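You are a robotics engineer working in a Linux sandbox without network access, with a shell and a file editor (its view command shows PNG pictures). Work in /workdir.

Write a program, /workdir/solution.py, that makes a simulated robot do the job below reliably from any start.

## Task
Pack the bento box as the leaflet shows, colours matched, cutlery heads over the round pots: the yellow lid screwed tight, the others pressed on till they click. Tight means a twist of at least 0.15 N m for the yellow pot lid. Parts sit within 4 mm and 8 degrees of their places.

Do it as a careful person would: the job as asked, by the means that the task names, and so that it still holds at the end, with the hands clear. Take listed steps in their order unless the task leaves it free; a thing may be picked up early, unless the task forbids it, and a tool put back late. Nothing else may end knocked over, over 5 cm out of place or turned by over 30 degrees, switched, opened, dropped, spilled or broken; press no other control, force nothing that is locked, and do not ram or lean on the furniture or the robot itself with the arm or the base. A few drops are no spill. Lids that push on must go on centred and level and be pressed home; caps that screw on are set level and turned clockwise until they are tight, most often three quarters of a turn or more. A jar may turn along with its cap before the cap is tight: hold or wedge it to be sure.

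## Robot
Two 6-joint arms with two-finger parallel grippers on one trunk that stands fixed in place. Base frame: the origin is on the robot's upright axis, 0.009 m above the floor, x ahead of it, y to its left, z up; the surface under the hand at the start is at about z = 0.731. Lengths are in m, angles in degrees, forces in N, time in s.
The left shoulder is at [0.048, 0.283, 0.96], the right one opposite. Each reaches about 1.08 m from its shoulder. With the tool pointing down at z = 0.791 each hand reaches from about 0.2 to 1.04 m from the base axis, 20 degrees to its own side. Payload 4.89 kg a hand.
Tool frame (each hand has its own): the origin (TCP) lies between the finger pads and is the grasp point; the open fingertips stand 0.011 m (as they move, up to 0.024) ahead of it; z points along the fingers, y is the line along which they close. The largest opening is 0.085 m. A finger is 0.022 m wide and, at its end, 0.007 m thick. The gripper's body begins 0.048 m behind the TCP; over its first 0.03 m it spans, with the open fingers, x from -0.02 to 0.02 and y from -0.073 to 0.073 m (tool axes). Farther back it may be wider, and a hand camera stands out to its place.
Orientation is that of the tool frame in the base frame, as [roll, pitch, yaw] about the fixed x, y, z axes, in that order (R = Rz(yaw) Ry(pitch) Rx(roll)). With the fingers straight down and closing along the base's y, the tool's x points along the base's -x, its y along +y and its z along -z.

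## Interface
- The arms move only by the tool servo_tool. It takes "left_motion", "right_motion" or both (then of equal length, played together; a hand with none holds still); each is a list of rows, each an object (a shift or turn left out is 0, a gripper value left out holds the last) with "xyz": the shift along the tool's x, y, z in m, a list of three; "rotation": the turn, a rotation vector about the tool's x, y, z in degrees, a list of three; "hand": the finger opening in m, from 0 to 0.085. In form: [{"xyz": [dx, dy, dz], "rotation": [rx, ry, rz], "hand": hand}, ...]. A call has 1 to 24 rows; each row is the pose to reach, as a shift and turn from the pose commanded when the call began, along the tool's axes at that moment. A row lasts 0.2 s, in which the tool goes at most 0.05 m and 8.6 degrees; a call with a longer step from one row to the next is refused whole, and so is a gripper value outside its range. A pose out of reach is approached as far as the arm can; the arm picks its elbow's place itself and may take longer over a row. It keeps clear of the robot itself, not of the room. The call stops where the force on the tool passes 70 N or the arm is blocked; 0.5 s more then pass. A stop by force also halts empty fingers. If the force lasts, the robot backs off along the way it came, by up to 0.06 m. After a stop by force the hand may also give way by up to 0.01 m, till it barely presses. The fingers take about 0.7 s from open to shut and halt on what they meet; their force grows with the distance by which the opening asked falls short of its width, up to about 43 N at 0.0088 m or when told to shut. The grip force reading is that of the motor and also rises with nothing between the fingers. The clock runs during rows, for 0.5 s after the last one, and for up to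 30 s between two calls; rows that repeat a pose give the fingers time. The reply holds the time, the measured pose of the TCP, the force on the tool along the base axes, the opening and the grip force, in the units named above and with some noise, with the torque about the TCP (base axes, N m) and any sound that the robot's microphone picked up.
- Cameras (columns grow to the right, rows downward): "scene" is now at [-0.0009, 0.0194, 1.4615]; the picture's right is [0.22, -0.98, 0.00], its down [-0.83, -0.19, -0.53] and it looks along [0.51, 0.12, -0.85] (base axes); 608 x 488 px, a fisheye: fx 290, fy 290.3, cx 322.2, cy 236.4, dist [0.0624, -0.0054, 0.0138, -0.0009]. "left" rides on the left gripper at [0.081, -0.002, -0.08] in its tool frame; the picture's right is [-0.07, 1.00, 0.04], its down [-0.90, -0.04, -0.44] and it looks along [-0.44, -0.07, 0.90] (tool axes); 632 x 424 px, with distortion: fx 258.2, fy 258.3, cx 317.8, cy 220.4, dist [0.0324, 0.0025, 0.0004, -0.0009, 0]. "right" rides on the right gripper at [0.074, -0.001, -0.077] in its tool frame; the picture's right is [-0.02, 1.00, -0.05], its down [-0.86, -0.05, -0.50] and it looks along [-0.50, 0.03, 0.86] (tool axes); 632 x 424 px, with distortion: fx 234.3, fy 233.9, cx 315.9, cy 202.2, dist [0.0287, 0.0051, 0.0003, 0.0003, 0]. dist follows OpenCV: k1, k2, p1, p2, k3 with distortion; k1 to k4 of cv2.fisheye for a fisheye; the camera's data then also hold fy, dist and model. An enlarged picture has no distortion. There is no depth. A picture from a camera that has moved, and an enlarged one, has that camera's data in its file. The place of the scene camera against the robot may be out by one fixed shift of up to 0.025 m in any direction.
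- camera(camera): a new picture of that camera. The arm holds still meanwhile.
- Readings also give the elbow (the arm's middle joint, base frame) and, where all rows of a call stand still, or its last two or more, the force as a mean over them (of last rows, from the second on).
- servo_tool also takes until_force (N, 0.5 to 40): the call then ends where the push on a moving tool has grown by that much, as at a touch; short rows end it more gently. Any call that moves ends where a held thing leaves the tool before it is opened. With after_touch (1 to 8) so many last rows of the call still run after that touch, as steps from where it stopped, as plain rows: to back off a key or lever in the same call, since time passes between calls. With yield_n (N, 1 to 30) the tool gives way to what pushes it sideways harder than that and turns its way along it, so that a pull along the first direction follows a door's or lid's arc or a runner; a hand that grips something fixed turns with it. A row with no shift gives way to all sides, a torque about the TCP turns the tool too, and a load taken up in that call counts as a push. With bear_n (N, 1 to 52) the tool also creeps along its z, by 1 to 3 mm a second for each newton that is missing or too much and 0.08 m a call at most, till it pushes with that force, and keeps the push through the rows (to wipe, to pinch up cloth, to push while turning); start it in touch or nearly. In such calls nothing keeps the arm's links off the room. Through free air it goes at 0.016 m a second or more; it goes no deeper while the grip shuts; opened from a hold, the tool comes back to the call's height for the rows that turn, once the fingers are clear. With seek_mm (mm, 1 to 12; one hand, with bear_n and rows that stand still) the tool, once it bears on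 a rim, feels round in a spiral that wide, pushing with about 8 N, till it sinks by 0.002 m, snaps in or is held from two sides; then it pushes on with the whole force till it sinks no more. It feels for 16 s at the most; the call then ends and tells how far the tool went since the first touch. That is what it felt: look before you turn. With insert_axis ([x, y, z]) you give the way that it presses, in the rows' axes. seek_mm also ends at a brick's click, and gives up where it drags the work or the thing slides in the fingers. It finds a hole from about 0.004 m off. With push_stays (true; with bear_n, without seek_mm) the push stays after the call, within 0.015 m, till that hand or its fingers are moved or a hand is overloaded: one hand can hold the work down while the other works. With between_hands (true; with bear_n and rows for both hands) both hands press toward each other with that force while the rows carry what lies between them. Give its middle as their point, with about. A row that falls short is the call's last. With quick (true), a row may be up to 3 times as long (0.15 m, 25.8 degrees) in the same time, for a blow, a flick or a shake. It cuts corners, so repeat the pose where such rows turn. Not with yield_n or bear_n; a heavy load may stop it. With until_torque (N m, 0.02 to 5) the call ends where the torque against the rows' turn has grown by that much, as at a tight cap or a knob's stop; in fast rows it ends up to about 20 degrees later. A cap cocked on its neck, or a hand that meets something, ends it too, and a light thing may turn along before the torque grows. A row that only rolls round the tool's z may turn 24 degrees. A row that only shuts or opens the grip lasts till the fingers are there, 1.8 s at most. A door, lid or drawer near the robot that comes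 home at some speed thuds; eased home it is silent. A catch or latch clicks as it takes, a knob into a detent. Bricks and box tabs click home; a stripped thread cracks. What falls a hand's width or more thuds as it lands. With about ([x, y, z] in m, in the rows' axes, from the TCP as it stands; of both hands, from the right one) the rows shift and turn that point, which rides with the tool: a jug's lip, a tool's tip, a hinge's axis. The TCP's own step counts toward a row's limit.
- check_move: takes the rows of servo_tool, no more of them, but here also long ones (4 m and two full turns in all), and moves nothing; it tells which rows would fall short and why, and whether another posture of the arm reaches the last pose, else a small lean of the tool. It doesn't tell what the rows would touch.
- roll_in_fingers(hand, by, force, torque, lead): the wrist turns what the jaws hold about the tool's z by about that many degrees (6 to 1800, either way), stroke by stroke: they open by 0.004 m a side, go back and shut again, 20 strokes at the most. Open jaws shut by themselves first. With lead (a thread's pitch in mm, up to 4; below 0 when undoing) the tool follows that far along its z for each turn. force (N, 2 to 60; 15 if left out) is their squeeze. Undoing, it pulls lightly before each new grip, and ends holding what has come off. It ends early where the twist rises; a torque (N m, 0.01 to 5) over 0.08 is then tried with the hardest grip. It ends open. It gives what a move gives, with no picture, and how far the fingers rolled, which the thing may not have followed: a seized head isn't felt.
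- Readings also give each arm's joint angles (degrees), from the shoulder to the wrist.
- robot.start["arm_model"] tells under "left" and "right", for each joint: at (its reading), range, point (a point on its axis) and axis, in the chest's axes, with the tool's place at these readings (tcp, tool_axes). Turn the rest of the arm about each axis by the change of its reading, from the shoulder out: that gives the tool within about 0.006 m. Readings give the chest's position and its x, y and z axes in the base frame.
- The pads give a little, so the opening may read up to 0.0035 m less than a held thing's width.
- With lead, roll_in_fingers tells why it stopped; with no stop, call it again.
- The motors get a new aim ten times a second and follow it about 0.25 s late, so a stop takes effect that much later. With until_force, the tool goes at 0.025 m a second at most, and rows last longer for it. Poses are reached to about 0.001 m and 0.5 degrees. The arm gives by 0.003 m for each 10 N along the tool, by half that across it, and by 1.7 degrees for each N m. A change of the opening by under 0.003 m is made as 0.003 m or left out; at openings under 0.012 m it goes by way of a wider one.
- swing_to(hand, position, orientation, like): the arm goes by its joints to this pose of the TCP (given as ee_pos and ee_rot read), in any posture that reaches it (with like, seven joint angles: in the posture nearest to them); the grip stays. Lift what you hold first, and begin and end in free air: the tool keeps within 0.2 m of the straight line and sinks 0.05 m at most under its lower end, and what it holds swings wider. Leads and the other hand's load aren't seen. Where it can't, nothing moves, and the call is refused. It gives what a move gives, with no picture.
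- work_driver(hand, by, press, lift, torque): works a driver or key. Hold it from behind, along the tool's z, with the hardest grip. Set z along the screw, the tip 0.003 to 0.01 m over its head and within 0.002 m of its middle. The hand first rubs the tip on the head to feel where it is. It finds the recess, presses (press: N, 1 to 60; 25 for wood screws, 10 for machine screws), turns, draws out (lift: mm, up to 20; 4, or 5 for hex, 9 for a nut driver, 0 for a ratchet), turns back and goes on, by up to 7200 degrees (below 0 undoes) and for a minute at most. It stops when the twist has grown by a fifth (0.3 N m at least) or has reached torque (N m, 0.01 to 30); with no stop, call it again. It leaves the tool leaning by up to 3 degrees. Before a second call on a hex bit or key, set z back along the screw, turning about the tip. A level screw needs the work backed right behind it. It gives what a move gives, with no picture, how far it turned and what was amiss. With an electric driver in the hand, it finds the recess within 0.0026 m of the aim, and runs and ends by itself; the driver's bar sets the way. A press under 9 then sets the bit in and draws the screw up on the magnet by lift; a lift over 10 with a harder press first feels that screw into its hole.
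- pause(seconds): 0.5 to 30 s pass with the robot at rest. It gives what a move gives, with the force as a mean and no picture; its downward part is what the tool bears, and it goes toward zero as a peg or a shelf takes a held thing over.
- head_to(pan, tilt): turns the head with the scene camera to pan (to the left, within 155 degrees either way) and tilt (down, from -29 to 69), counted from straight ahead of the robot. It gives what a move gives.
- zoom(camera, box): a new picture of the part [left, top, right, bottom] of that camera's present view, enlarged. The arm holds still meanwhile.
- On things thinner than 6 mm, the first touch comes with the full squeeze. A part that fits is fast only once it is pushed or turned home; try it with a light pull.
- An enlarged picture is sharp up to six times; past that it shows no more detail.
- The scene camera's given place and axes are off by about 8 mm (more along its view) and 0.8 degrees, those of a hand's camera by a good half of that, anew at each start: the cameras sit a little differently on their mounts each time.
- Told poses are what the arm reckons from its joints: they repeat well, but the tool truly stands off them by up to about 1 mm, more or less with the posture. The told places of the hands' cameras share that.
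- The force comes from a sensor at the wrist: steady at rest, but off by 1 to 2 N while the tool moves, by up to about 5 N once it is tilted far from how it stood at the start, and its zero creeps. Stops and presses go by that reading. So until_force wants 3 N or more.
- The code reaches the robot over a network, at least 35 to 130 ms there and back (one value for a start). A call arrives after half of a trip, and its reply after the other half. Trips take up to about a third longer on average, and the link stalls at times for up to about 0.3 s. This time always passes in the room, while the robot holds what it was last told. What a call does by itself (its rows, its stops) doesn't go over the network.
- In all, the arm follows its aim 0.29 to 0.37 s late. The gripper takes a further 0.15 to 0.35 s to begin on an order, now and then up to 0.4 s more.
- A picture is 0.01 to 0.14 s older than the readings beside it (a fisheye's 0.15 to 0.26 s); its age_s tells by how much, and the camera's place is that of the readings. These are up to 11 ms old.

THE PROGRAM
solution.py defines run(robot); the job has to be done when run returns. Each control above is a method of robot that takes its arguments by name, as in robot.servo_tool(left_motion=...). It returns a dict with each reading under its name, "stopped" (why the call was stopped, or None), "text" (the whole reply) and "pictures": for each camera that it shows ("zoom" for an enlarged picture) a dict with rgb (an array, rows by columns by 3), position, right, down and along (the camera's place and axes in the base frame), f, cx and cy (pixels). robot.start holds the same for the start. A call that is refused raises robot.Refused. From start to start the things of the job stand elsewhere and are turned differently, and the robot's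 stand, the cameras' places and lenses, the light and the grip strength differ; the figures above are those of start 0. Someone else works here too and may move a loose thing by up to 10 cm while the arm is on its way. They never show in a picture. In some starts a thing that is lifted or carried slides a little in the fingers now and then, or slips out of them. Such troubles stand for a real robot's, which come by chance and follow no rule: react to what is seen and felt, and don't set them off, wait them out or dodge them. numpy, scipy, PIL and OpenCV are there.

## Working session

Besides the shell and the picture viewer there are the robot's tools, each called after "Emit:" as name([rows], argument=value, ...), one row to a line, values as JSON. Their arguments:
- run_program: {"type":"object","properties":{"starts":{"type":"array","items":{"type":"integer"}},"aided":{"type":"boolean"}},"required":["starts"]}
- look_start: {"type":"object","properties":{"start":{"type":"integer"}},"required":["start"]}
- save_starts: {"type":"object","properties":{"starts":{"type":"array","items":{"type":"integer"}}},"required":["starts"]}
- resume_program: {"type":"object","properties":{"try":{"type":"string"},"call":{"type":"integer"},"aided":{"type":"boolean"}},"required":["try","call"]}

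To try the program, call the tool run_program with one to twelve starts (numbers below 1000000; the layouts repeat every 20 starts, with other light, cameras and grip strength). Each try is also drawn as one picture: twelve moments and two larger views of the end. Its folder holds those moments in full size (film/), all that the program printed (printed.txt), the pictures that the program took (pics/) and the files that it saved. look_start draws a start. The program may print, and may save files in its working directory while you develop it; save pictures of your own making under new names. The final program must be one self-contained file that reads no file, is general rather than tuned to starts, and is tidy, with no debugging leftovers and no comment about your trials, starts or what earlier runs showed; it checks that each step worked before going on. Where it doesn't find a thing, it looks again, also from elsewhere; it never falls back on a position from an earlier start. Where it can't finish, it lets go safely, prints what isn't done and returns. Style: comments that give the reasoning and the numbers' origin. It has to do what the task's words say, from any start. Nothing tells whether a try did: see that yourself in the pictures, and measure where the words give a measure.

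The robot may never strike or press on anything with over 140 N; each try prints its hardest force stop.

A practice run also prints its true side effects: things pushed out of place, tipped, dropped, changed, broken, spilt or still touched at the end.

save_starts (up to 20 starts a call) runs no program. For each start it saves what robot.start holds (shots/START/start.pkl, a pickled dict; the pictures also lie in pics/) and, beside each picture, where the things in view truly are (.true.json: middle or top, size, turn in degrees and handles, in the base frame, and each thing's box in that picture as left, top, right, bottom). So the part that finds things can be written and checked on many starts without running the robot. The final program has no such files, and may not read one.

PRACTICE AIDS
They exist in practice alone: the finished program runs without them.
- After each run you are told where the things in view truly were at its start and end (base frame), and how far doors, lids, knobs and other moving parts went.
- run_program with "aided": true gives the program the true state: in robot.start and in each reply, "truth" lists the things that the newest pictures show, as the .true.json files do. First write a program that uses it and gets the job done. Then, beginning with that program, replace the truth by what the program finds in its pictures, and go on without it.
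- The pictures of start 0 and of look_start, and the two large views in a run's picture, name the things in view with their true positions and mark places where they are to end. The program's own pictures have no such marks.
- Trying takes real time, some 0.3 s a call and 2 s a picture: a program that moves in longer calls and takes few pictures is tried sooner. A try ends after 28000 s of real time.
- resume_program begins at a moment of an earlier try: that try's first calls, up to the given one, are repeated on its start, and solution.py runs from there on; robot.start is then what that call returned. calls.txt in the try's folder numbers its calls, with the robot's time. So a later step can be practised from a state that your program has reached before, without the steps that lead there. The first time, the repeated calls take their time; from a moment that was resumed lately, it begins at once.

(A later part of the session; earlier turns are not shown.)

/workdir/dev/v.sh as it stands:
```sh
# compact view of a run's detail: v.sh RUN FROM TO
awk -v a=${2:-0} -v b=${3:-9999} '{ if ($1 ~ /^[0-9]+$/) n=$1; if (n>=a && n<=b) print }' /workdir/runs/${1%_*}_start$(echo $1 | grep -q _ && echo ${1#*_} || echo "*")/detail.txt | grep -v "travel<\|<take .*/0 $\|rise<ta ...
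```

Emit:
run_program(starts=[229,232,233,234,235,236,237,238,239,240,241,249])

```text
start 229: the program ran to its end; ended at 1022 s after 564 calls; force stops 0; side effects: none; picture: runs/077_start229/film.png
truly, at the start (base frame, m): bento box middle [0.649, -0.123, 0.771], turned -98.0 degrees; ice pack middle [0.48, 0.03, 0.758], turned -161.0 degrees; divider middle [0.463, -0.553, 0.763], turned -74.0 degrees; divider middle [0.431, -0.562, 0.763], turned -74.0 degrees; lettuce tub middle [0.784, -0.225, 0.755], turned -91.0 degrees; mince tub middle [0.699, -0.355, 0.755], turned -72.0 degrees; salsa pot middle [0.443, -0.354, 0.755], turned -75.0 degrees; dressing pot middle [0.705, -0.429, 0.755], turned 114.0 degrees; travel fork middle [0.459, -0.161, 0.742], turned -115.0 degrees; travel spoon middle [0.478, 0.338, 0.742], turned -81.0 degrees; cutlery rest middle [0.53, 0.232, 0.744], turned -116.0 degrees; green tub lid middle [0.519, -0.319, 0.743], turned 10.0 degrees; brown tub lid middle [0.541, -0.406, 0.743], turned -79.0 degrees; red pot lid middle [0.863, -0.431, 0.743], turned -157.0 degrees; yellow pot lid middle [0.593, -0.595, 0.743], turned -141.0 degrees; bento lid middle [0.736, 0.219, 0.754], turned -123.0 degrees
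truly, at the end (base frame, m): bento box middle [0.655, -0.121, 0.771], turned -98.0 degrees; ice pack middle [0.656, -0.121, 0.762], turned -98.0 degrees; lettuce tub middle [0.702, -0.073, 0.759], turned -98.0 degrees; mince tub middle [0.623, -0.062, 0.759], turned 82.0 degrees; dressing pot middle [0.608, -0.17, 0.759], turned 139.0 degrees; travel fork middle [0.669, -0.122, 0.794], turned -98.0 degrees; travel spoon middle [0.643, -0.118, 0.794], turned -98.0 degrees; cutlery rest middle [0.655, -0.121, 0.789], turned -98.0 degrees; green tub lid middle [0.702, -0.073, 0.774], turned 82.0 degrees; brown tub lid middle [0.623, -0.062, 0.774], turned 83.0 degrees; red pot lid middle [0.686, -0.181, 0.775], turned 151.0 degrees; bento lid middle [0.655, -0.121, 0.814], turned -98.0 degrees; divider rack middle [0.447, -0.557, 0.746], turned 106.0 degrees
the brown lid is no longer where it was seen; trying again
the spoon slipped in the fingers; trying again
left: [] calls 564 cpu 78

start 232: the program ran to its end; ended at 990 s after 550 calls; force stops 0; side effects: none; picture: runs/077_start232/film.png
truly, at the start (base frame, m): bento box middle [0.62, 0.082, 0.77], turned 18.0 degrees; ice pack middle [0.41, -0.021, 0.755], turned 13.0 degrees; divider middle [0.502, -0.219, 0.76], turned 141.0 degrees; divider middle [0.526, -0.189, 0.76], turned 141.0 degrees; lettuce tub middle [0.649, -0.153, 0.751], turned -82.0 degrees; mince tub middle [0.564, -0.105, 0.751], turned 48.0 degrees; salsa pot middle [0.731, -0.116, 0.751], turned -93.0 degrees; dressing pot middle [0.72, -0.032, 0.751], turned 43.0 degrees; travel fork middle [0.393, 0.192, 0.736], turned -85.0 degrees; travel spoon middle [0.342, 0.445, 0.736], turned 97.0 degrees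; cutlery rest middle [0.469, 0.326, 0.738], turned -74.0 degrees; green tub lid middle [0.794, -0.189, 0.737], turned -148.0 degrees; brown tub lid middle [0.823, -0.364, 0.737], turned 2.0 degrees; red pot lid middle [0.609, -0.481, 0.737], turned 117.0 degrees; yellow pot lid middle [0.648, -0.257, 0.737], turned -103.0 degrees; bento lid middle [0.627, 0.4, 0.75], turned 99.0 degrees
truly, at the end (base frame, m): bento box middle [0.622, 0.082, 0.77], turned 18.0 degrees; divider middle [0.562, 0.063, 0.759], turned -162.0 degrees; divider middle [0.683, 0.102, 0.759], turned -161.0 degrees; lettuce tub middle [0.547, 0.107, 0.756], turned 18.0 degrees; mince tub middle [0.575, 0.018, 0.756], turned 18.0 degrees; salsa pot middle [0.667, 0.146, 0.756], turned -165.0 degrees; dressing pot middle [0.697, 0.059, 0.756], turned 28.0 degrees; cutlery rest middle [0.621, 0.083, 0.79], turned 18.0 degrees; green tub lid middle [0.547, 0.107, 0.774], turned -162.0 degrees; brown tub lid middle [0.575, 0.018, 0.774], turned 18.0 degrees; yellow pot lid middle [0.697, 0.059, 0.774], turned -79.0 degrees; bento lid middle [0.622, 0.082, 0.819], turned -162.0 degrees
the spoon has to be set down for another grasp; trying again
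left: [] calls 550 cpu 72

start 233: the program ran to its end; ended at 1009 s after 549 calls; force stops 0; side effects: none; picture: runs/077_start233/film.png
truly, at the start (base frame, m): bento box middle [0.647, 0.074, 0.777], turned -65.0 degrees; ice pack middle [0.472, 0.232, 0.764], turned 10.0 degrees; divider middle [0.653, -0.121, 0.764], turned 75.0 degrees; divider middle [0.709, -0.117, 0.769], turned 74.0 degrees; lettuce tub middle [0.49, -0.274, 0.761], turned 54.0 degrees; mince tub middle [0.775, 0.118, 0.761], turned 90.0 degrees; salsa pot middle [0.513, -0.169, 0.761], turned 82.0 degrees; dressing pot middle [0.777, -0.119, 0.761], turned -56.0 degrees; travel fork middle [0.662, 0.24, 0.747], turned -3.0 degrees; travel spoon middle [0.465, 0.477, 0.747], turned 79.0 degrees; cutlery rest middle [0.522, 0.39, 0.75], turned -94.0 degrees; green tub lid middle [0.513, -0.348, 0.748], turned 23.0 degrees; brown tub lid middle [0.704, -0.287, 0.748], turned 105.0 degrees; red pot lid middle [0.469, 0.024, 0.748], turned 120.0 degrees; yellow pot lid middle [0.625, -0.411, 0.748], turned 12.0 degrees; bento lid middle [0.725, 0.428, 0.76], turned 57.0 degrees
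truly, at the end (base frame, m): bento box middle [0.649, 0.075, 0.777], turned -65.0 degrees; divider middle [0.625, 0.125, 0.768], turned -64.0 degrees; divider middle [0.674, 0.024, 0.768], turned -65.0 degrees; mince tub middle [0.588, 0.108, 0.765], turned -65.0 degrees; dressing pot middle [0.637, 0.007, 0.765], turned -34.0 degrees; travel fork middle [0.663, 0.079, 0.801], turned -65.0 degrees; travel spoon middle [0.638, 0.068, 0.801], turned -65.0 degrees; cutlery rest middle [0.65, 0.074, 0.795], turned -65.0 degrees; bento lid middle [0.649, 0.075, 0.821], turned -65.0 degrees
left: [] calls 549 cpu 80

start 234: the program ran to its end; ended at 906 s after 515 calls; force stops 0; side effects: none; picture: runs/077_start234/film.png
truly, at the start (base frame, m): bento box middle [0.587, 0.004, 0.766], turned -8.0 degrees; ice pack middle [0.397, -0.012, 0.752], turned -176.0 degrees; divider middle [0.529, 0.179, 0.757], turned -169.0 degrees; divider middle [0.507, 0.226, 0.752], turned -169.0 degrees; lettuce tub middle [0.644, -0.168, 0.75], turned 60.0 degrees; mince tub middle [0.382, -0.204, 0.75], turned -103.0 degrees; salsa pot middle [0.606, -0.264, 0.75], turned -141.0 degrees; dressing pot middle [0.754, -0.341, 0.75], turned 151.0 degrees; travel fork middle [0.369, 0.324, 0.736], turned 91.0 degrees; travel spoon middle [0.402, 0.131, 0.736], turned 40.0 degrees; cutlery rest middle [0.446, 0.334, 0.738], turned -95.0 degrees; green tub lid middle [0.427, -0.483, 0.737], turned 113.0 degrees; brown tub lid middle [0.516, -0.302, 0.737], turned 40.0 degrees; red pot lid middle [0.367, -0.345, 0.737], turned 16.0 degrees; yellow pot lid middle [0.589, -0.352, 0.737], turned 15.0 degrees; bento lid middle [0.638, 0.416, 0.749], turned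 -78.0 degrees
truly, at the end (base frame, m): bento box middle [0.588, 0.005, 0.766], turned -8.0 degrees; divider middle [0.533, 0.013, 0.756], turned 171.0 degrees; divider middle [0.644, -0.003, 0.756], turned 173.0 degrees; lettuce tub middle [0.538, 0.054, 0.753], turned -8.0 degrees; travel spoon middle [0.586, -0.008, 0.789], turned -8.0 degrees; cutlery rest middle [0.588, 0.005, 0.784], turned -8.0 degrees; bento lid middle [0.588, 0.005, 0.81], turned -8.0 degrees
left: [] calls 515 cpu 72

start 235: the program ran to its end; ended at 1579 s after 925 calls; force stops 0; side effects: none; picture: runs/077_start235/film.png
truly, at the start (base frame, m): bento box middle [0.645, 0.052, 0.772], turned 83.0 degrees; ice pack middle [0.413, 0.005, 0.757], turned 128.0 degrees; divider middle [0.398, -0.168, 0.762], turned -86.0 degrees; divider middle [0.361, -0.171, 0.762], turned -86.0 degrees; lettuce tub middle [0.558, -0.218, 0.754], turned 81.0 degrees; mince tub middle [0.513, -0.323, 0.754], turned 19.0 degrees; salsa pot middle [0.634, -0.113, 0.754], turned -5.0 degrees; dressing pot middle [0.521, -0.113, 0.754], turned -144.0 degrees; travel fork middle [0.396, 0.225, 0.739], turned -86.0 degrees; travel spoon middle [0.492, 0.502, 0.739], turned 10.0 degrees; cutlery rest middle [0.504, 0.336, 0.741], turned -102.0 degrees; green tub lid middle [0.684, -0.399, 0.74], turned 75.0 degrees; brown tub lid middle [0.322, -0.37, 0.74], turned -54.0 degrees; red pot lid middle [0.711, -0.241, 0.74], turned -42.0 degrees; yellow pot lid middle [0.501, -0.422, 0.74], turned -98.0 degrees; bento lid middle [0.681, 0.332, 0.753], turned -100.0 degrees
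truly, at the end (base frame, m): bento box middle [0.68, 0.052, 0.772], turned 83.0 degrees; ice pack middle [0.679, 0.052, 0.761], turned 82.0 degrees; divider middle [0.687, 0.114, 0.761], turned 82.0 degrees; salsa pot middle [0.644, 0.118, 0.758], turned -72.0 degrees; dressing pot middle [0.734, 0.108, 0.758], turned -157.0 degrees; travel fork middle [0.666, 0.053, 0.797], turned 83.0 degrees; travel spoon middle [0.695, 0.051, 0.797], turned 83.0 degrees; cutlery rest middle [0.681, 0.052, 0.791], turned 83.0 degrees; green tub lid middle [0.628, -0.003, 0.776], turned 82.0 degrees; brown tub lid middle [0.717, -0.014, 0.776], turned 82.0 degrees; red pot lid middle [0.644, 0.118, 0.776], turned -50.0 degrees; yellow pot lid middle [0.734, 0.108, 0.776], turned 69.0 degrees; bento lid middle [0.683, 0.332, 0.753], turned -100.0 degrees; leaflet middle [0.885, 0.036, 0.861], turned -101.0 degrees; can of tuna middle [1.054, 0.535, 0.753], turned -106.0 degrees
the views of the box do not agree; looking again
the brown lid has to be set down for another grasp; trying again
the box is not where it was; trying again
the box is not where it was; trying again
the box is not where it was; trying again
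the box is not where it was; trying again
the box is not where it was; trying again
the box is not where it was; trying again
the box is not where it was; trying again
the box is not where it was; trying again
the box is not where it was; trying again
the box is not where it was; trying again
the box is not where it was; trying again
gave up: the box is not where it was
left: [['box lid']] calls 925 cpu 82

start 236: the program ran to its end; ended at 1037 s after 556 calls; force stops 0; side effects: none; picture: runs/077_start236/film.png
truly, at the start (base frame, m): bento box middle [0.516, 0.04, 0.768], turned 79.0 degrees; ice pack middle [0.667, -0.011, 0.754], turned -172.0 degrees; divider middle [0.641, -0.17, 0.759], turned 97.0 degrees; divider middle [0.678, -0.165, 0.759], turned 97.0 degrees; lettuce tub middle [0.388, -0.131, 0.751], turned -82.0 degrees; mince tub middle [0.846, -0.26, 0.751], turned -160.0 degrees; salsa pot middle [0.556, -0.26, 0.751], turned -98.0 degrees; dressing pot middle [0.454, -0.427, 0.751], turned 109.0 degrees; travel fork middle [0.389, 0.484, 0.736], turned -70.0 degrees; travel spoon middle [0.396, 0.198, 0.736], turned -84.0 degrees; cutlery rest middle [0.486, 0.314, 0.738], turned -95.0 degrees; green tub lid middle [0.484, -0.185, 0.737], turned -103.0 degrees; brown tub lid middle [0.674, -0.33, 0.737], turned -47.0 degrees; red pot lid middle [0.507, -0.354, 0.737], turned -93.0 degrees; yellow pot lid middle [0.58, -0.177, 0.737], turned -151.0 degrees; bento lid middle [0.663, 0.387, 0.75], turned -94.0 degrees
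truly, at the end (base frame, m): bento box middle [0.516, 0.04, 0.768], turned 79.0 degrees; ice pack middle [0.517, 0.04, 0.758], turned -101.0 degrees; divider middle [0.528, 0.099, 0.758], turned -100.0 degrees; divider middle [0.505, -0.019, 0.758], turned -102.0 degrees; lettuce tub middle [0.462, -0.011, 0.755], turned 79.0 degrees; mince tub middle [0.548, -0.027, 0.755], turned -101.0 degrees; salsa pot middle [0.485, 0.107, 0.755], turned -108.0 degrees; travel fork middle [0.502, 0.042, 0.793], turned 79.0 degrees; travel spoon middle [0.531, 0.036, 0.793], turned 79.0 degrees; cutlery rest middle [0.516, 0.04, 0.787], turned 79.0 degrees; green tub lid middle [0.462, -0.011, 0.772], turned -101.0 degrees; brown tub lid middle [0.548, -0.027, 0.772], turned 79.0 degrees; red pot lid middle [0.485, 0.107, 0.772], turned -104.0 degrees; yellow pot lid middle [0.572, 0.091, 0.772], turned -47.0 degrees; bento lid middle [0.516, 0.04, 0.815], turned -101.0 degrees
the divider slipped in the fingers; trying again
the dressing pot is no longer where it was seen; trying again
left: [] calls 556 cpu 113

start 237: the program ran to its end; ended at 964 s after 547 calls; force stops 0; side effects: none; picture: runs/077_start237/film.png
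truly, at the start (base frame, m): bento box middle [0.604, -0.027, 0.784], turned -8.0 degrees; ice pack middle [0.39, -0.081, 0.77], turned -143.0 degrees; divider middle [0.638, -0.278, 0.775], turned 122.0 degrees; divider middle [0.67, -0.259, 0.775], turned 122.0 degrees; lettuce tub middle [0.517, -0.269, 0.767], turned -78.0 degrees; mince tub middle [0.326, -0.298, 0.767], turned -48.0 degrees; salsa pot middle [0.483, -0.44, 0.767], turned 44.0 degrees; dressing pot middle [0.361, -0.424, 0.767], turned -156.0 degrees; travel fork middle [0.375, 0.35, 0.752], turned 78.0 degrees; travel spoon middle [0.33, 0.104, 0.752], turned -89.0 degrees; cutlery rest middle [0.461, 0.242, 0.754], turned -98.0 degrees; green tub lid middle [0.568, -0.393, 0.753], turned -85.0 degrees; brown tub lid middle [0.41, -0.268, 0.753], turned -65.0 degrees; red pot lid middle [0.559, -0.578, 0.753], turned -57.0 degrees; yellow pot lid middle [0.766, -0.399, 0.753], turned -86.0 degrees; bento lid middle [0.658, 0.295, 0.766], turned 163.0 degrees
truly, at the end (base frame, m): bento box middle [0.605, -0.026, 0.784], turned -8.0 degrees; ice pack middle [0.605, -0.027, 0.774], turned -7.0 degrees; divider middle [0.665, -0.035, 0.774], turned 173.0 degrees; divider middle [0.547, -0.018, 0.774], turned 172.0 degrees; lettuce tub middle [0.551, 0.026, 0.771], turned -8.0 degrees; cutlery rest middle [0.605, -0.026, 0.803], turned -8.0 degrees; yellow pot lid middle [0.659, -0.077, 0.788], turned 81.0 degrees; bento lid middle [0.605, -0.026, 0.831], turned 172.0 degrees
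the ice pack slipped in the fingers; trying again
left: [] calls 547 cpu 71

start 238: the program ran to its end; ended at 1036 s after 578 calls; force stops 0; side effects: none; picture: runs/077_start238/film.png
truly, at the start (base frame, m): bento box middle [0.584, 0.051, 0.776], turned -3.0 degrees; ice pack middle [0.299, 0.088, 0.762], turned 175.0 degrees; divider middle [0.369, -0.16, 0.762], turned 88.0 degrees; divider middle [0.425, -0.145, 0.767], turned 89.0 degrees; lettuce tub middle [0.477, -0.071, 0.759], turned -16.0 degrees; mince tub middle [0.537, -0.16, 0.759], turned -61.0 degrees; salsa pot middle [0.505, -0.339, 0.759], turned 162.0 degrees; dressing pot middle [0.495, -0.26, 0.759], turned -136.0 degrees; travel fork middle [0.318, 0.411, 0.745], turned 99.0 degrees; travel spoon middle [0.343, 0.185, 0.745], turned 98.0 degrees; cutlery rest middle [0.418, 0.112, 0.747], turned 96.0 degrees; green tub lid middle [0.694, -0.116, 0.746], turned -150.0 degrees; brown tub lid middle [0.409, -0.263, 0.746], turned -154.0 degrees; red pot lid middle [0.691, -0.347, 0.746], turned 36.0 degrees; yellow pot lid middle [0.33, -0.119, 0.746], turned -92.0 degrees; bento lid middle [0.576, 0.387, 0.758], turned 61.0 degrees
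truly, at the end (base frame, m): bento box middle [0.587, 0.053, 0.776], turned -3.0 degrees; divider middle [0.531, 0.056, 0.766], turned -4.0 degrees; lettuce tub middle [0.532, 0.098, 0.763], turned -3.0 degrees; mince tub middle [0.528, 0.015, 0.763], turned -3.0 degrees; dressing pot middle [0.642, 0.009, 0.763], turned -52.0 degrees; cutlery rest middle [0.586, 0.054, 0.794], turned -3.0 degrees; green tub lid middle [0.532, 0.098, 0.779], turned 178.0 degrees; red pot lid middle [0.646, 0.092, 0.779], turned 123.0 degrees; bento lid middle [0.587, 0.053, 0.82], turned -3.0 degrees
the yellow lid is no longer where it was seen; trying again
the fork has to be set down for another grasp; trying again
left: [] calls 578 cpu 96

start 239: the program ran to its end; ended at 1599 s after 663 calls; force stops 0; side effects: none; picture: runs/077_start239/film.png
truly, at the start (base frame, m): bento box middle [0.533, -0.032, 0.774], turned -116.0 degrees; ice pack middle [0.37, -0.041, 0.76], turned 7.0 degrees; divider middle [0.601, -0.225, 0.765], turned 105.0 degrees; divider middle [0.641, -0.227, 0.765], turned 105.0 degrees; lettuce tub middle [0.671, -0.099, 0.757], turned -119.0 degrees; mince tub middle [0.384, -0.485, 0.757], turned 168.0 degrees; salsa pot middle [0.43, -0.588, 0.757], turned 99.0 degrees; dressing pot middle [0.833, -0.335, 0.757], turned -148.0 degrees; travel fork middle [0.351, 0.167, 0.742], turned -57.0 degrees; travel spoon middle [0.328, 0.404, 0.742], turned 95.0 degrees; cutlery rest middle [0.408, 0.275, 0.745], turned -85.0 degrees; green tub lid middle [0.444, -0.356, 0.743], turned -140.0 degrees; brown tub lid middle [0.389, -0.223, 0.743], turned 94.0 degrees; red pot lid middle [0.67, -0.335, 0.743], turned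 -152.0 degrees; yellow pot lid middle [0.665, -0.444, 0.743], turned -54.0 degrees; bento lid middle [0.62, 0.329, 0.756], turned 111.0 degrees
truly, at the end (base frame, m): bento box middle [0.526, -0.049, 0.774], turned -117.0 degrees; ice pack middle [0.525, -0.049, 0.764], turned 63.0 degrees; divider middle [0.609, -0.225, 0.765], turned 109.0 degrees; divider middle [0.499, -0.101, 0.764], turned -117.0 degrees; lettuce tub middle [0.671, -0.099, 0.757], turned -119.0 degrees; mince tub middle [0.384, -0.485, 0.757], turned 168.0 degrees; salsa pot middle [0.43, -0.588, 0.757], turned 99.0 degrees; dressing pot middle [0.833, -0.335, 0.757], turned -148.0 degrees; travel fork middle [0.351, 0.167, 0.742], turned -57.0 degrees; travel spoon middle [0.328, 0.404, 0.742], turned 95.0 degrees; cutlery rest middle [0.408, 0.275, 0.745], turned -85.0 degrees; green tub lid middle [0.444, -0.356, 0.743], turned -140.0 degrees; brown tub lid middle [0.389, -0.223, 0.743], turned 94.0 degrees; red pot lid middle [0.67, -0.335, 0.743], turned -152.0 degrees; yellow pot lid middle [0.665, -0.444, 0.743], turned -54.0 degrees; bento lid middle [0.62, 0.329, 0.756], turned 111.0 degrees
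the divider does not go in; trying again
the divider is not where it was seen; trying again
the divider is not where it was seen; trying again
the divider is not where it was seen; trying again
the divider does not go in; trying again
the divider does not go in; trying again
the divider does not go in; trying again
the divider does not go in; trying again
the divider does not go in; trying again
the divider is not where it was seen; trying again
the divider is no longer where it was seen; trying again
the divider is not where it was seen; trying again
gave up: the divider is not where it was seen
left: [['divider'], ['lettuce tub', 'mince tub', 'salsa pot', 'dressing pot'], ['green lid', 'brown lid', 'red lid', 'yellow lid'], ['cutlery rest'], ['spoon', 'fork'], ['box lid']] calls 663 cpu 405

start 240: the program ran to its end; ended at 1004 s after 542 calls; force stops 0; side effects: none; picture: runs/077_start240/film.png
truly, at the start (base frame, m): bento box middle [0.504, 0.025, 0.769], turned -91.0 degrees; ice pack middle [0.371, -0.044, 0.754], turned 178.0 degrees; divider middle [0.541, -0.193, 0.76], turned 81.0 degrees; divider middle [0.578, -0.199, 0.76], turned 81.0 degrees; lettuce tub middle [0.671, -0.272, 0.751], turned 143.0 degrees; mince tub middle [0.34, -0.192, 0.751], turned -157.0 degrees; salsa pot middle [0.396, -0.312, 0.751], turned -88.0 degrees; dressing pot middle [0.668, -0.004, 0.751], turned 33.0 degrees; travel fork middle [0.345, 0.497, 0.736], turned -89.0 degrees; travel spoon middle [0.428, 0.261, 0.736], turned -77.0 degrees; cutlery rest middle [0.558, 0.434, 0.739], turned -11.0 degrees; green tub lid middle [0.474, -0.16, 0.737], turned -109.0 degrees; brown tub lid middle [0.717, -0.443, 0.737], turned 179.0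 degrees; red pot lid middle [0.502, -0.358, 0.737], turned -173.0 degrees; yellow pot lid middle [0.54, -0.463, 0.737], turned -97.0 degrees; bento lid middle [0.598, 0.269, 0.75], turned 3.0 degrees
truly, at the end (base frame, m): bento box middle [0.505, 0.027, 0.769], turned -91.0 degrees; ice pack middle [0.504, 0.027, 0.758], turned 89.0 degrees; divider middle [0.506, 0.089, 0.758], turned 89.0 degrees; divider middle [0.504, -0.033, 0.758], turned 90.0 degrees; lettuce tub middle [0.551, 0.088, 0.755], turned -91.0 degrees; mince tub middle [0.461, 0.089, 0.755], turned -91.0 degrees; dressing pot middle [0.46, -0.034, 0.755], turned 24.0 degrees; travel fork middle [0.52, 0.026, 0.795], turned -90.0 degrees; travel spoon middle [0.491, 0.027, 0.795], turned -91.0 degrees; cutlery rest middle [0.506, 0.027, 0.789], turned -91.0 degrees; green tub lid middle [0.551, 0.088, 0.773], turned -90.0 degrees; bento lid middle [0.505, 0.027, 0.817], turned 89.0 degrees
left: [] calls 542 cpu 65

start 241: the program ran to its end; ended at 961 s after 535 calls; force stops 0; side effects: none; picture: runs/077_start241/film.png
truly, at the start (base frame, m): bento box middle [0.474, 0.026, 0.778], turned 180.0 degrees; ice pack middle [0.309, -0.051, 0.764], turned 1.0 degrees; divider middle [0.425, -0.519, 0.769], turned -48.0 degrees; divider middle [0.398, -0.544, 0.769], turned -48.0 degrees; lettuce tub middle [0.529, -0.24, 0.761], turned 106.0 degrees; mince tub middle [0.33, -0.218, 0.761], turned -40.0 degrees; salsa pot middle [0.618, -0.138, 0.761], turned -33.0 degrees; dressing pot middle [0.389, -0.396, 0.761], turned 44.0 degrees; travel fork middle [0.354, 0.366, 0.746], turned -102.0 degrees; travel spoon middle [0.342, 0.156, 0.746], turned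 72.0 degrees; cutlery rest middle [0.481, 0.337, 0.749], turned -97.0 degrees; green tub lid middle [0.648, -0.463, 0.747], turned -33.0 degrees; brown tub lid middle [0.558, -0.367, 0.747], turned -79.0 degrees; red pot lid middle [0.456, -0.109, 0.747], turned 178.0 degrees; yellow pot lid middle [0.417, -0.309, 0.747], turned -177.0 degrees; bento lid middle [0.631, 0.279, 0.76], turned -100.0 degrees
truly, at the end (base frame, m): bento box middle [0.479, 0.03, 0.778], turned 180.0 degrees; ice pack middle [0.479, 0.029, 0.768], turned 180.0 degrees; lettuce tub middle [0.538, -0.014, 0.765], turned 180.0 degrees; mince tub middle [0.538, 0.073, 0.765], turned 0.0 degrees; salsa pot middle [0.418, -0.013, 0.765], turned -123.0 degrees; dressing pot middle [0.42, 0.073, 0.765], turned -55.0 degrees; travel fork middle [0.479, 0.015, 0.803], turned -180.0 degrees; travel spoon middle [0.481, 0.043, 0.803], turned -180.0 degrees; cutlery rest middle [0.479, 0.029, 0.797], turned -180.0 degrees; green tub lid middle [0.538, -0.014, 0.782], turned 0.0 degrees; brown tub lid middle [0.538, 0.073, 0.782], turned 0.0 degrees; red pot lid middle [0.418, -0.013, 0.782], turned 163.0 degrees; yellow pot lid middle [0.42, 0.073, 0.782], turned -110.0 degrees; bento lid middle [0.479, 0.03, 0.825], turned 180.0 degrees; divider rack middle [0.411, -0.531, 0.751], turned 132.0 degrees
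left: [] calls 535 cpu 71

start 249: the program ran to its end; ended at 983 s after 561 calls; force stops 0; side effects: none; picture: runs/077_start249/film.png
truly, at the start (base frame, m): bento box middle [0.649, -0.123, 0.771], turned -98.0 degrees; ice pack middle [0.48, 0.03, 0.758], turned -161.0 degrees; divider middle [0.463, -0.553, 0.763], turned -74.0 degrees; divider middle [0.431, -0.562, 0.763], turned -74.0 degrees; lettuce tub middle [0.784, -0.225, 0.755], turned -91.0 degrees; mince tub middle [0.699, -0.356, 0.755], turned -72.0 degrees; salsa pot middle [0.442, -0.354, 0.755], turned -75.0 degrees; dressing pot middle [0.705, -0.429, 0.755], turned 114.0 degrees; travel fork middle [0.459, -0.161, 0.742], turned -115.0 degrees; travel spoon middle [0.478, 0.338, 0.742], turned -81.0 degrees; cutlery rest middle [0.53, 0.232, 0.744], turned -116.0 degrees; green tub lid middle [0.519, -0.319, 0.743], turned 10.0 degrees; brown tub lid middle [0.541, -0.406, 0.743], turned -79.0 degrees; red pot lid middle [0.863, -0.432, 0.743], turned -157.0 degrees; yellow pot lid middle [0.593, -0.595, 0.743], turned -141.0 degrees; bento lid middle [0.736, 0.219, 0.754], turned -123.0 degrees
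truly, at the end (base frame, m): bento box middle [0.651, -0.122, 0.771], turned -98.0 degrees; ice pack middle [0.652, -0.122, 0.762], turned -98.0 degrees; lettuce tub middle [0.698, -0.074, 0.759], turned -98.0 degrees; mince tub middle [0.619, -0.063, 0.759], turned 82.0 degrees; salsa pot middle [0.682, -0.182, 0.759], turned -84.0 degrees; dressing pot middle [0.603, -0.17, 0.759], turned 135.0 degrees; travel fork middle [0.664, -0.125, 0.794], turned -99.0 degrees; travel spoon middle [0.638, -0.121, 0.794], turned -99.0 degrees; cutlery rest middle [0.651, -0.123, 0.789], turned -98.0 degrees; green tub lid middle [0.698, -0.074, 0.774], turned 82.0 degrees; brown tub lid middle [0.619, -0.063, 0.774], turned 82.0 degrees; red pot lid middle [0.682, -0.182, 0.775], turned -164.0 degrees; bento lid middle [0.651, -0.122, 0.814], turned -98.0 degrees; divider rack middle [0.446, -0.558, 0.746], turned 106.0 degrees
the divider slipped in the fingers; trying again
the red lid slipped in the fingers; trying again
left: [] calls 561 cpu 80
```

```bash
cd /workdir && grep -E "==== state|!!!!" runs/077_start235/detail.txt | head -22 | cut -c1-100; n=$(grep "==== state" runs/077_start235/detail.txt | tail -1 | awk '{print $3}'); W=150 sh dev/v.sh 077_235 $((n-6)) $((n+32)) | cut -c1-150
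```

```text
!!!! 25 the views of the box do not agree; looking again
==== state 76 left [['ice pack']] cpu 51
==== state 108 left [['divider', 'divider']] cpu 52
==== state 138 left [['divider']] cpu 53
==== state 168 left [['lettuce tub', 'mince tub', 'salsa pot', 'dressing pot']] cpu 53
==== state 194 left [['lettuce tub', 'mince tub', 'salsa pot']] cpu 55
==== state 220 left [['lettuce tub', 'salsa pot']] cpu 56
==== state 246 left [['lettuce tub']] cpu 57
==== state 272 left [['green lid', 'brown lid', 'red lid', 'yellow lid']] cpu 58
==== state 302 left [['green lid', 'brown lid', 'yellow lid']] cpu 59
==== state 371 left [['green lid', 'brown lid']] cpu 60
==== state 401 left [['brown lid']] cpu 61
!!!! 423 the brown lid has to be set down for another grasp; trying again
==== state 459 left [['cutlery rest']] cpu 64
==== state 491 left [['spoon', 'fork']] cpu 65
==== state 527 left [['fork']] cpu 67
==== state 565 left [['box lid']] cpu 69
!!!! 592 the box is not where it was; trying again
!!!! 621 the box is not where it was; trying again
!!!! 650 the box is not where it was; trying again
!!!! 683 the box is not where it was; trying again
!!!! 712 the box is not where it was; trying again
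 559 fit find_box box 0.67 d [-0.1 -0.0 0.2] [0.0 0.0 0.0] at [680.7 52.6 733.9] 82.8
 560 search other [0.50 0.50 0.50 0.31 0.28 0.18] [680.7 52.6 733.9] 82.7
 563 fit find_box box 0.66 d [-0.0 -0.1 0.3] [0.0 0.0 -0.4] at [680.8 52.6 734.0] 82.8
564 l move<inspect 3 p [668.2 68.8 882.2] [179.9 0.0 -97.5] F [-0.6 -0.8 -1.3] T [0.08 -0.10 -0.04] w 85.1/0 
 565 fit inspect fork 0.90 d [-0.3 0.2 0.0] [0.0 0.0 0.1] at [666.1 53.3 792.2] 82.8
 563 fit remeasure cutlery rest 0.97 d [0.4 0.0 0.0] [0.0 0.0 -0.1] at [680.8 52.4 783.8] 82.6
==== state 565 left [['box lid']] cpu 69
 567 search box lid [0.99 0.99 0.99 0.99] [681.3 331.8 733.9] 80.1
 569 search box lid [0.99 0.99 0.99 0.99] [681.1 331.8 734.0] 80.2
== approach box lid [681.1 331.8 733.7] 80.2 merit 8.2 room 121.0
 572 fit take box lid 0.98 d [0.8 -0.0 0.0] [0.0 0.0 -0.0] at [681.3 332.5 733.7] 80.1
 569 fit take box lid 0.99 d [-0.8 0.0 0.5] [0.0 0.0 0.0] at [681.1 331.7 734.2] 80.1
574 l fingers<grips<take 2 p [681.7 332.1 778.5] [179.9 -0.1 -99.7] F [-0.8 -0.4 -0.8] T [0.04 -0.20 -0.05] w 16.6/32 
575 l move<rise<lift 5 p [681.5 332.1 798.3] [179.9 -0.1 -99.6] F [-0.7 -0.6 -2.7] T [0.07 -0.10 -0.04] w 16.6/32 
576 l move<lift<bring_in 8 p [681.1 332.4 873.7] [179.9 -0.1 -99.6] F [-0.8 -0.6 -2.9] T [0.05 -0.12 -0.05] w 16.6/31 
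 578 fit find_box box 0.19 d [0.6 -0.4 0.0] [0.0 0.0 1.8] at [681.2 53.2 733.7] 84.5
 582 fit find_box box 0.42 d [-0.0 -1.2 0.0] [0.0 0.0 -0.3] at [681.0 53.5 733.7] 82.7
585 l fingers<grips<set_aside<bring_in 2 p [631.7 27.6 874.4] [-180.0 -0.2 -97.2] F [-0.3 -0.5 -2.4] T [0.04 -0.05 -0.03] w 16.6/32 
587 l move<put_down<set_aside 2 p [681.7 332.5 873.9] [-180.0 -0.1 -99.7] F [-0.6 -0.4 -2.3] T [0.02 -0.09 -0.02] w 16.6/32 
588 l feel<lower 22 p [682.0 332.2 789.3] [-180.0 -0.1 -99.7] F [-0.7 -0.3 -1.9] T [0.02 -0.10 -0.02] w 16.6/33 
589 l feel<set_down<lower 11 p [681.8 332.3 778.5] [-180.0 -0.1 -99.7] F [-1.0 -0.8 -0.2] T [0.07 -0.02 -0.03] w 16.6/32 stopped in row 11 
== lower box lid True off [-0.2 -0.1 -0.0] [0.1 0.0 0.0]
590 l fingers<let_go<set_aside<bring_in 2 p [681.7 332.3 778.5] [-180.0 -0.1 -99.7] F [-0.2 -0.5 -0.5] T [0.04 -0.04 -0.02] w 20.0/0 
591 l move<withdraw<let_go 5 p [681.7 332.4 793.0] [-180.0 -0.1 -99.7] F [-0.5 -0.8 -1.3] T [0.08 -0.09 -0.03] w 20.0/0 
592 l move<rise<withdraw 5 p [681.7 332.3 852.7] [-180.0 -0.1 -99.7] F [-0.7 -0.4 -1.2] T [0.02 -0.12 -0.04] w 20.0/0 
!!!! 592 the box is not where it was; trying again
593 l move<withdraw 5 p [681.5 332.3 867.4] [-180.0 -0.1 -99.7] F [-0.5 -0.4 -1.4] T [0.03 -0.09 -0.03] w 20.0/0 
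594 l move<rise<withdraw 2 p [681.3 332.3 877.7] [-180.0 -0.1 -99.7] F [-1.0 -0.6 -1.4] T [0.06 -0.17 -0.03] w 20.0/0 
 596 search box lid [0.99 0.99 0.99 0.99] [682.0 332.2 733.9] 80.2
```

```bash
cd /workdir && grep -E "==== state|!!!!|^scale" runs/077_start239/detail.txt | head -8 | cut -c1-400; W=150 sh dev/v.sh 077_239 80 150 | grep -vE "move<lower|relax|fit held" | cut -c1-140
```

```text
==== state 52 left [['ice pack']] cpu 55
scale 1.0071 table 0.7378 lettuce tub [672 -99] 61; green lid [449 -361] 40; ice pack [373 -43] 97; mince tub [385 -485] 167; box lid [621 330] 111; red lid [671 -335] 0; yellow lid [672 -448] 0; spoon [327 403] 95; cutlery rest [408 276] -84; brown lid [392 -225] 93; dressing pot [836 -335] 0; fork [350 166] -56; divider [647 -230] 105; divider [606 -227] 105; salsa pot [432 -589] 0
==== state 80 left [['divider', 'divider']] cpu 56
!!!! 154 the divider does not go in; trying again
==== state 183 left [['divider']] cpu 57
!!!! 191 the divider is not where it was seen; trying again
!!!! 209 the divider is not where it was seen; trying again
!!!! 222 the divider is not where it was seen; trying again
 80 fit inspect ice pack 0.88 d [0.2 -0.0 0.0] [0.0 0.0 -0.0] at [534.2 -32.8 741.9] -26.4
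==== state 80 left [['divider', 'divider']] cpu 56
 82 search divider [0.75 0.75 0.72 0.66 0.38 0.07] [600.8 -225.4 743.4] 105.2
 84 search divider [0.75 0.75 0.75 0.61 0.40 0.06] [600.5 -224.7 743.4] 105.2
== approach divider [600.5 -224.7 743.4] 105.2 merit 8.3 room 19.5
 87 fit take divider 0.88 d [0.1 0.0 0.0] [0.0 0.0 0.0] at [600.5 -224.7 743.4] 105.3
 84 fit take divider 0.82 d [-4.8 -0.3 -4.4] [0.0 0.0 -0.2] at [602.0 -229.3 739.0] 105.1
89 r fingers<grips<take 2 p [601.7 -229.6 789.8] [180.0 0.0 105.4] F [0.1 0.2 -0.3] T [-0.02 0.00 0.02] w 4.1/40 
90 r move<rise<lift 5 p [601.5 -229.5 810.1] [180.0 0.0 105.4] F [0.1 -0.2 -0.3] T [0.05 0.01 0.01] w 4.1/40 
91 r move<lift<bring_in 7 p [601.9 -229.5 884.0] [180.0 0.0 105.4] F [0.0 0.6 -1.0] T [-0.07 0.00 0.02] w 4.1/40 
 93 fit find_box box 0.97 d [0.1 0.2 0.0] [0.0 0.0 -0.0] at [534.1 -32.9 737.9] -116.5
 93 fit remeasure ribs 0.97 d [-0.3 0.0 0.0] [0.0 0.0 -0.2] at [534.0 -32.8 741.9] -26.6
== held divider seen [0.2 0.2 15.3] tilt 0.3
95 r move<set_in<bring_in 4 p [509.0 -85.4 899.3] [-179.8 0.0 -116.9] F [-0.3 -0.2 -0.7] T [0.05 -0.04 0.02] w 4.1/40 
96 r feel<lower 5 p [508.6 -85.6 879.9] [-179.8 0.0 -116.4] F [-0.6 0.1 0.3] T [-0.01 -0.09 0.02] w 4.1/40 
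97 r feel<set_down<lower 24 p [507.8 -85.5 857.2] [-179.8 -0.3 -116.4] F [-0.2 -0.2 0.0] T [0.04 -0.03 0.01] w 4.1/40 stopped in row 19 
99 r feel<set_down<lower 24 p [507.8 -85.6 857.3] [179.8 0.0 -115.6] F [0.1 -0.3 0.8] T [-0.03 0.02 0.01] w 4.1/39 stopped in row 6 (
101 r feel<set_down<lower 24 p [508.8 -85.8 857.3] [179.8 -0.2 -116.6] F [-1.2 -0.1 0.0] T [0.02 -0.16 0.02] w 4.1/40 stopped in row 6 (
103 r feel<set_down<lower 24 p [507.4 -85.3 857.0] [179.8 -0.3 -116.1] F [0.0 -0.5 1.6] T [0.05 -0.03 0.02] w 4.1/40 stopped in row 6 (
105 r feel<set_down<lower 24 p [509.3 -85.6 857.1] [179.8 -0.3 -116.1] F [0.6 0.4 -0.3] T [-0.09 0.05 0.02] w 4.1/40 stopped in row 6 (
== lower divider False off [-0.4 -1.0 -49.2] [-0.1 0.3 -0.3]
106 r move<set_in<bring_in 7 p [507.9 -85.6 898.8] [179.9 -0.1 -116.7] F [0.1 0.2 -1.2] T [-0.02 -0.01 -0.01] w 4.1/39 
 108 fit find_box box 0.97 d [-0.1 -0.0 0.1] [0.0 0.0 0.0] at [534.1 -32.8 737.9] -116.4
 108 fit remeasure ribs 0.94 d [-0.0 0.0 0.0] [0.0 0.0 0.6] at [534.0 -32.8 741.9] -26.0
== held divider seen [-0.0 0.3 0.4] tilt 0.2
110 r move<set_in<bring_in 4 p [507.9 -85.3 899.5] [179.8 0.2 -116.7] F [-0.3 0.0 -0.6] T [0.02 -0.05 0.02] w 4.1/40 
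111 r feel<lower 5 p [508.6 -85.7 880.0] [179.8 0.2 -116.2] F [-0.4 -0.4 -0.3] T [0.06 -0.08 0.02] w 4.1/40 
112 r feel<set_down<lower 24 p [508.6 -85.0 856.7] [179.8 0.2 -116.2] F [0.2 0.3 0.4] T [0.07 -0.09 0.03] w 4.1/40 stopped in row 18 
114 r feel<set_down<lower 24 p [508.0 -85.5 857.2] [179.8 0.1 -116.2] F [0.6 -0.1 1.4] T [-0.03 0.02 0.04] w 4.1/40 stopped in row 6 (
116 r feel<set_down<lower 24 p [509.1 -86.0 857.4] [179.8 0.1 -116.7] F [0.4 -0.3 -0.1] T [0.05 0.03 0.00] w 4.1/39 stopped in row 6 (
118 r feel<set_down<lower 24 p [507.8 -86.0 857.2] [179.8 0.1 -116.7] F [0.4 0.2 0.6] T [-0.03 0.05 0.01] w 4.1/40 stopped in row 5 (
120 r feel<set_down<lower 24 p [509.8 -86.3 856.9] [179.8 -0.2 -116.3] F [-0.6 0.0 0.1] T [-0.02 -0.09 0.01] w 4.1/39 stopped in row 6 (
122 r feel<set_down<lower 24 p [507.2 -87.0 857.1] [179.8 -0.2 -116.3] F [-0.2 0.0 1.2] T [-0.06 -0.03 0.03] w 4.1/40 stopped in row 6 (
124 r feel<set_down<lower 24 p [509.2 -83.6 855.4] [-179.7 0.0 -116.3] F [0.5 -0.2 1.3] T [0.13 -0.01 0.03] w 4.1/40 stopped in row 7 (
126 r feel<set_down<lower 24 p [507.4 -86.6 856.9] [-179.7 -0.1 -116.3] F [0.4 -0.1 1.0] T [0.00 0.03 0.01] w 4.1/39 stopped in row 5 (
128 r feel<set_down<lower 24 p [510.1 -84.6 855.7] [179.8 -0.2 -116.3] F [0.6 -0.3 0.4] T [0.12 -0.01 0.03] w 4.1/40 stopped in row 6 (
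130 r feel<set_down<lower 24 p [508.4 -87.4 857.0] [179.8 -0.3 -116.3] F [0.5 -0.4 0.8] T [0.05 0.04 0.02] w 4.1/40 stopped in row 5 (
132 r feel<set_down<lower 24 p [508.3 -83.6 855.2] [179.7 0.1 -116.6] F [0.5 0.4 1.0] T [0.04 -0.04 0.01] w 4.1/40 stopped in row 7 (
134 r feel<set_down<lower 24 p [507.4 -88.1 857.3] [179.7 0.0 -116.6] F [-0.1 0.0 1.4] T [-0.04 -0.02 0.03] w 4.1/40 stopped in row 5 (
136 r feel<set_down<lower 24 p [509.2 -82.8 854.3] [179.7 0.2 -116.6] F [0.4 0.2 0.2] T [0.12 -0.09 0.02] w 4.1/40 stopped in row 7 (
== lower divider False off [-2.8 0.8 -46.0] [-0.2 -0.2 0.2]
137 r move<set_in<bring_in 8 p [508.1 -85.5 899.9] [179.7 0.1 -116.6] F [-0.1 -0.5 -1.4] T [0.09 -0.03 0.01] w 4.1/40 
 139 fit find_box box 0.98 d [-0.0 0.2 0.1] [0.0 0.0 -0.0] at [534.3 -32.9 738.0] -116.5
 139 fit remeasure ribs 1.00 d [0.0 0.0 0.0] [0.0 0.0 -0.2] at [534.2 -32.8 741.9] -26.3
== held divider seen [-0.1 -0.5 -1.1] tilt 0.1
141 r move<set_in<bring_in 4 p [507.9 -85.1 898.7] [-179.7 -0.1 -116.6] F [-0.4 -0.7 -0.7] T [0.10 -0.06 0.02] w 4.1/40 
142 r feel<lower 5 p [507.9 -85.1 879.0] [179.6 0.2 -116.6] F [-0.5 -0.1 0.2] T [0.01 -0.10 0.00] w 4.1/40 
143 r feel<set_down<lower 24 p [508.2 -84.9 856.4] [179.6 0.2 -116.5] F [0.3 -0.5 0.2] T [0.22 -0.10 0.04] w 4.1/40 stopped in row 18 
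144 r bear<lower<set_in<bring_in 8 {'bear_n': 8, 'seek_mm': 4} p [509.4 -81.6 823.2] [178.2 -8.1 -117.0] F [-1.0 -0.3 0.3] T [0.03 -0.18 0.0
== lower divider False off [-4.0 0.8 -15.9] [-1.6 8.1 0.7]
145 r move<set_in<bring_in 12 p [507.9 -85.4 898.6] [179.6 -0.2 -116.4] F [0.2 -0.3 -0.3] T [0.05 0.01 0.00] w 4.1/40 
146 r fingers<grips<set_aside<bring_in 2 p [507.9 -85.4 898.5] [179.6 -0.2 -116.4] F [0.2 -0.5 -0.5] T [0.09 0.01 0.00] w 4.1/40 
148 r move<put_down<set_aside 2 p [601.8 -229.6 884.6] [179.7 -0.2 105.5] F [-0.5 -0.3 -0.8] T [0.06 -0.09 0.02] w 4.1/40 
149 r feel<lower 6 p [602.1 -229.4 861.2] [179.7 -0.2 105.5] F [-0.3 -0.7 -0.4] T [0.09 -0.06 0.02] w 4.1/40 
150 r feel<set_down<lower 24 p [602.0 -229.2 825.4] [180.0 0.2 105.5] F [-0.2 0.2 0.4] T [-0.01 -0.04 0.02] w 4.1/39 
```

```bash
cd /workdir && ls && wc -l src/*.py && ls runs | tail -20
```

```text
__pycache__
dev
mont.py
pics
runs
shots
solution.py
src
start0
tmp
   448 src/a_shapes.py
   298 src/b_vision.py
   218 src/c_hands.py
   295 src/d_scene.py
   740 src/e_job.py
    15 src/f_run.py
  2014 total
075_start208
075_start213
075_start214
075_start217
075_start219
075_start229
075_start231
076_start217
077_start229
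077_start232
077_start233
077_start234
077_start235
077_start236
077_start237
077_start238
077_start239
077_start240
077_start241
077_start249
```

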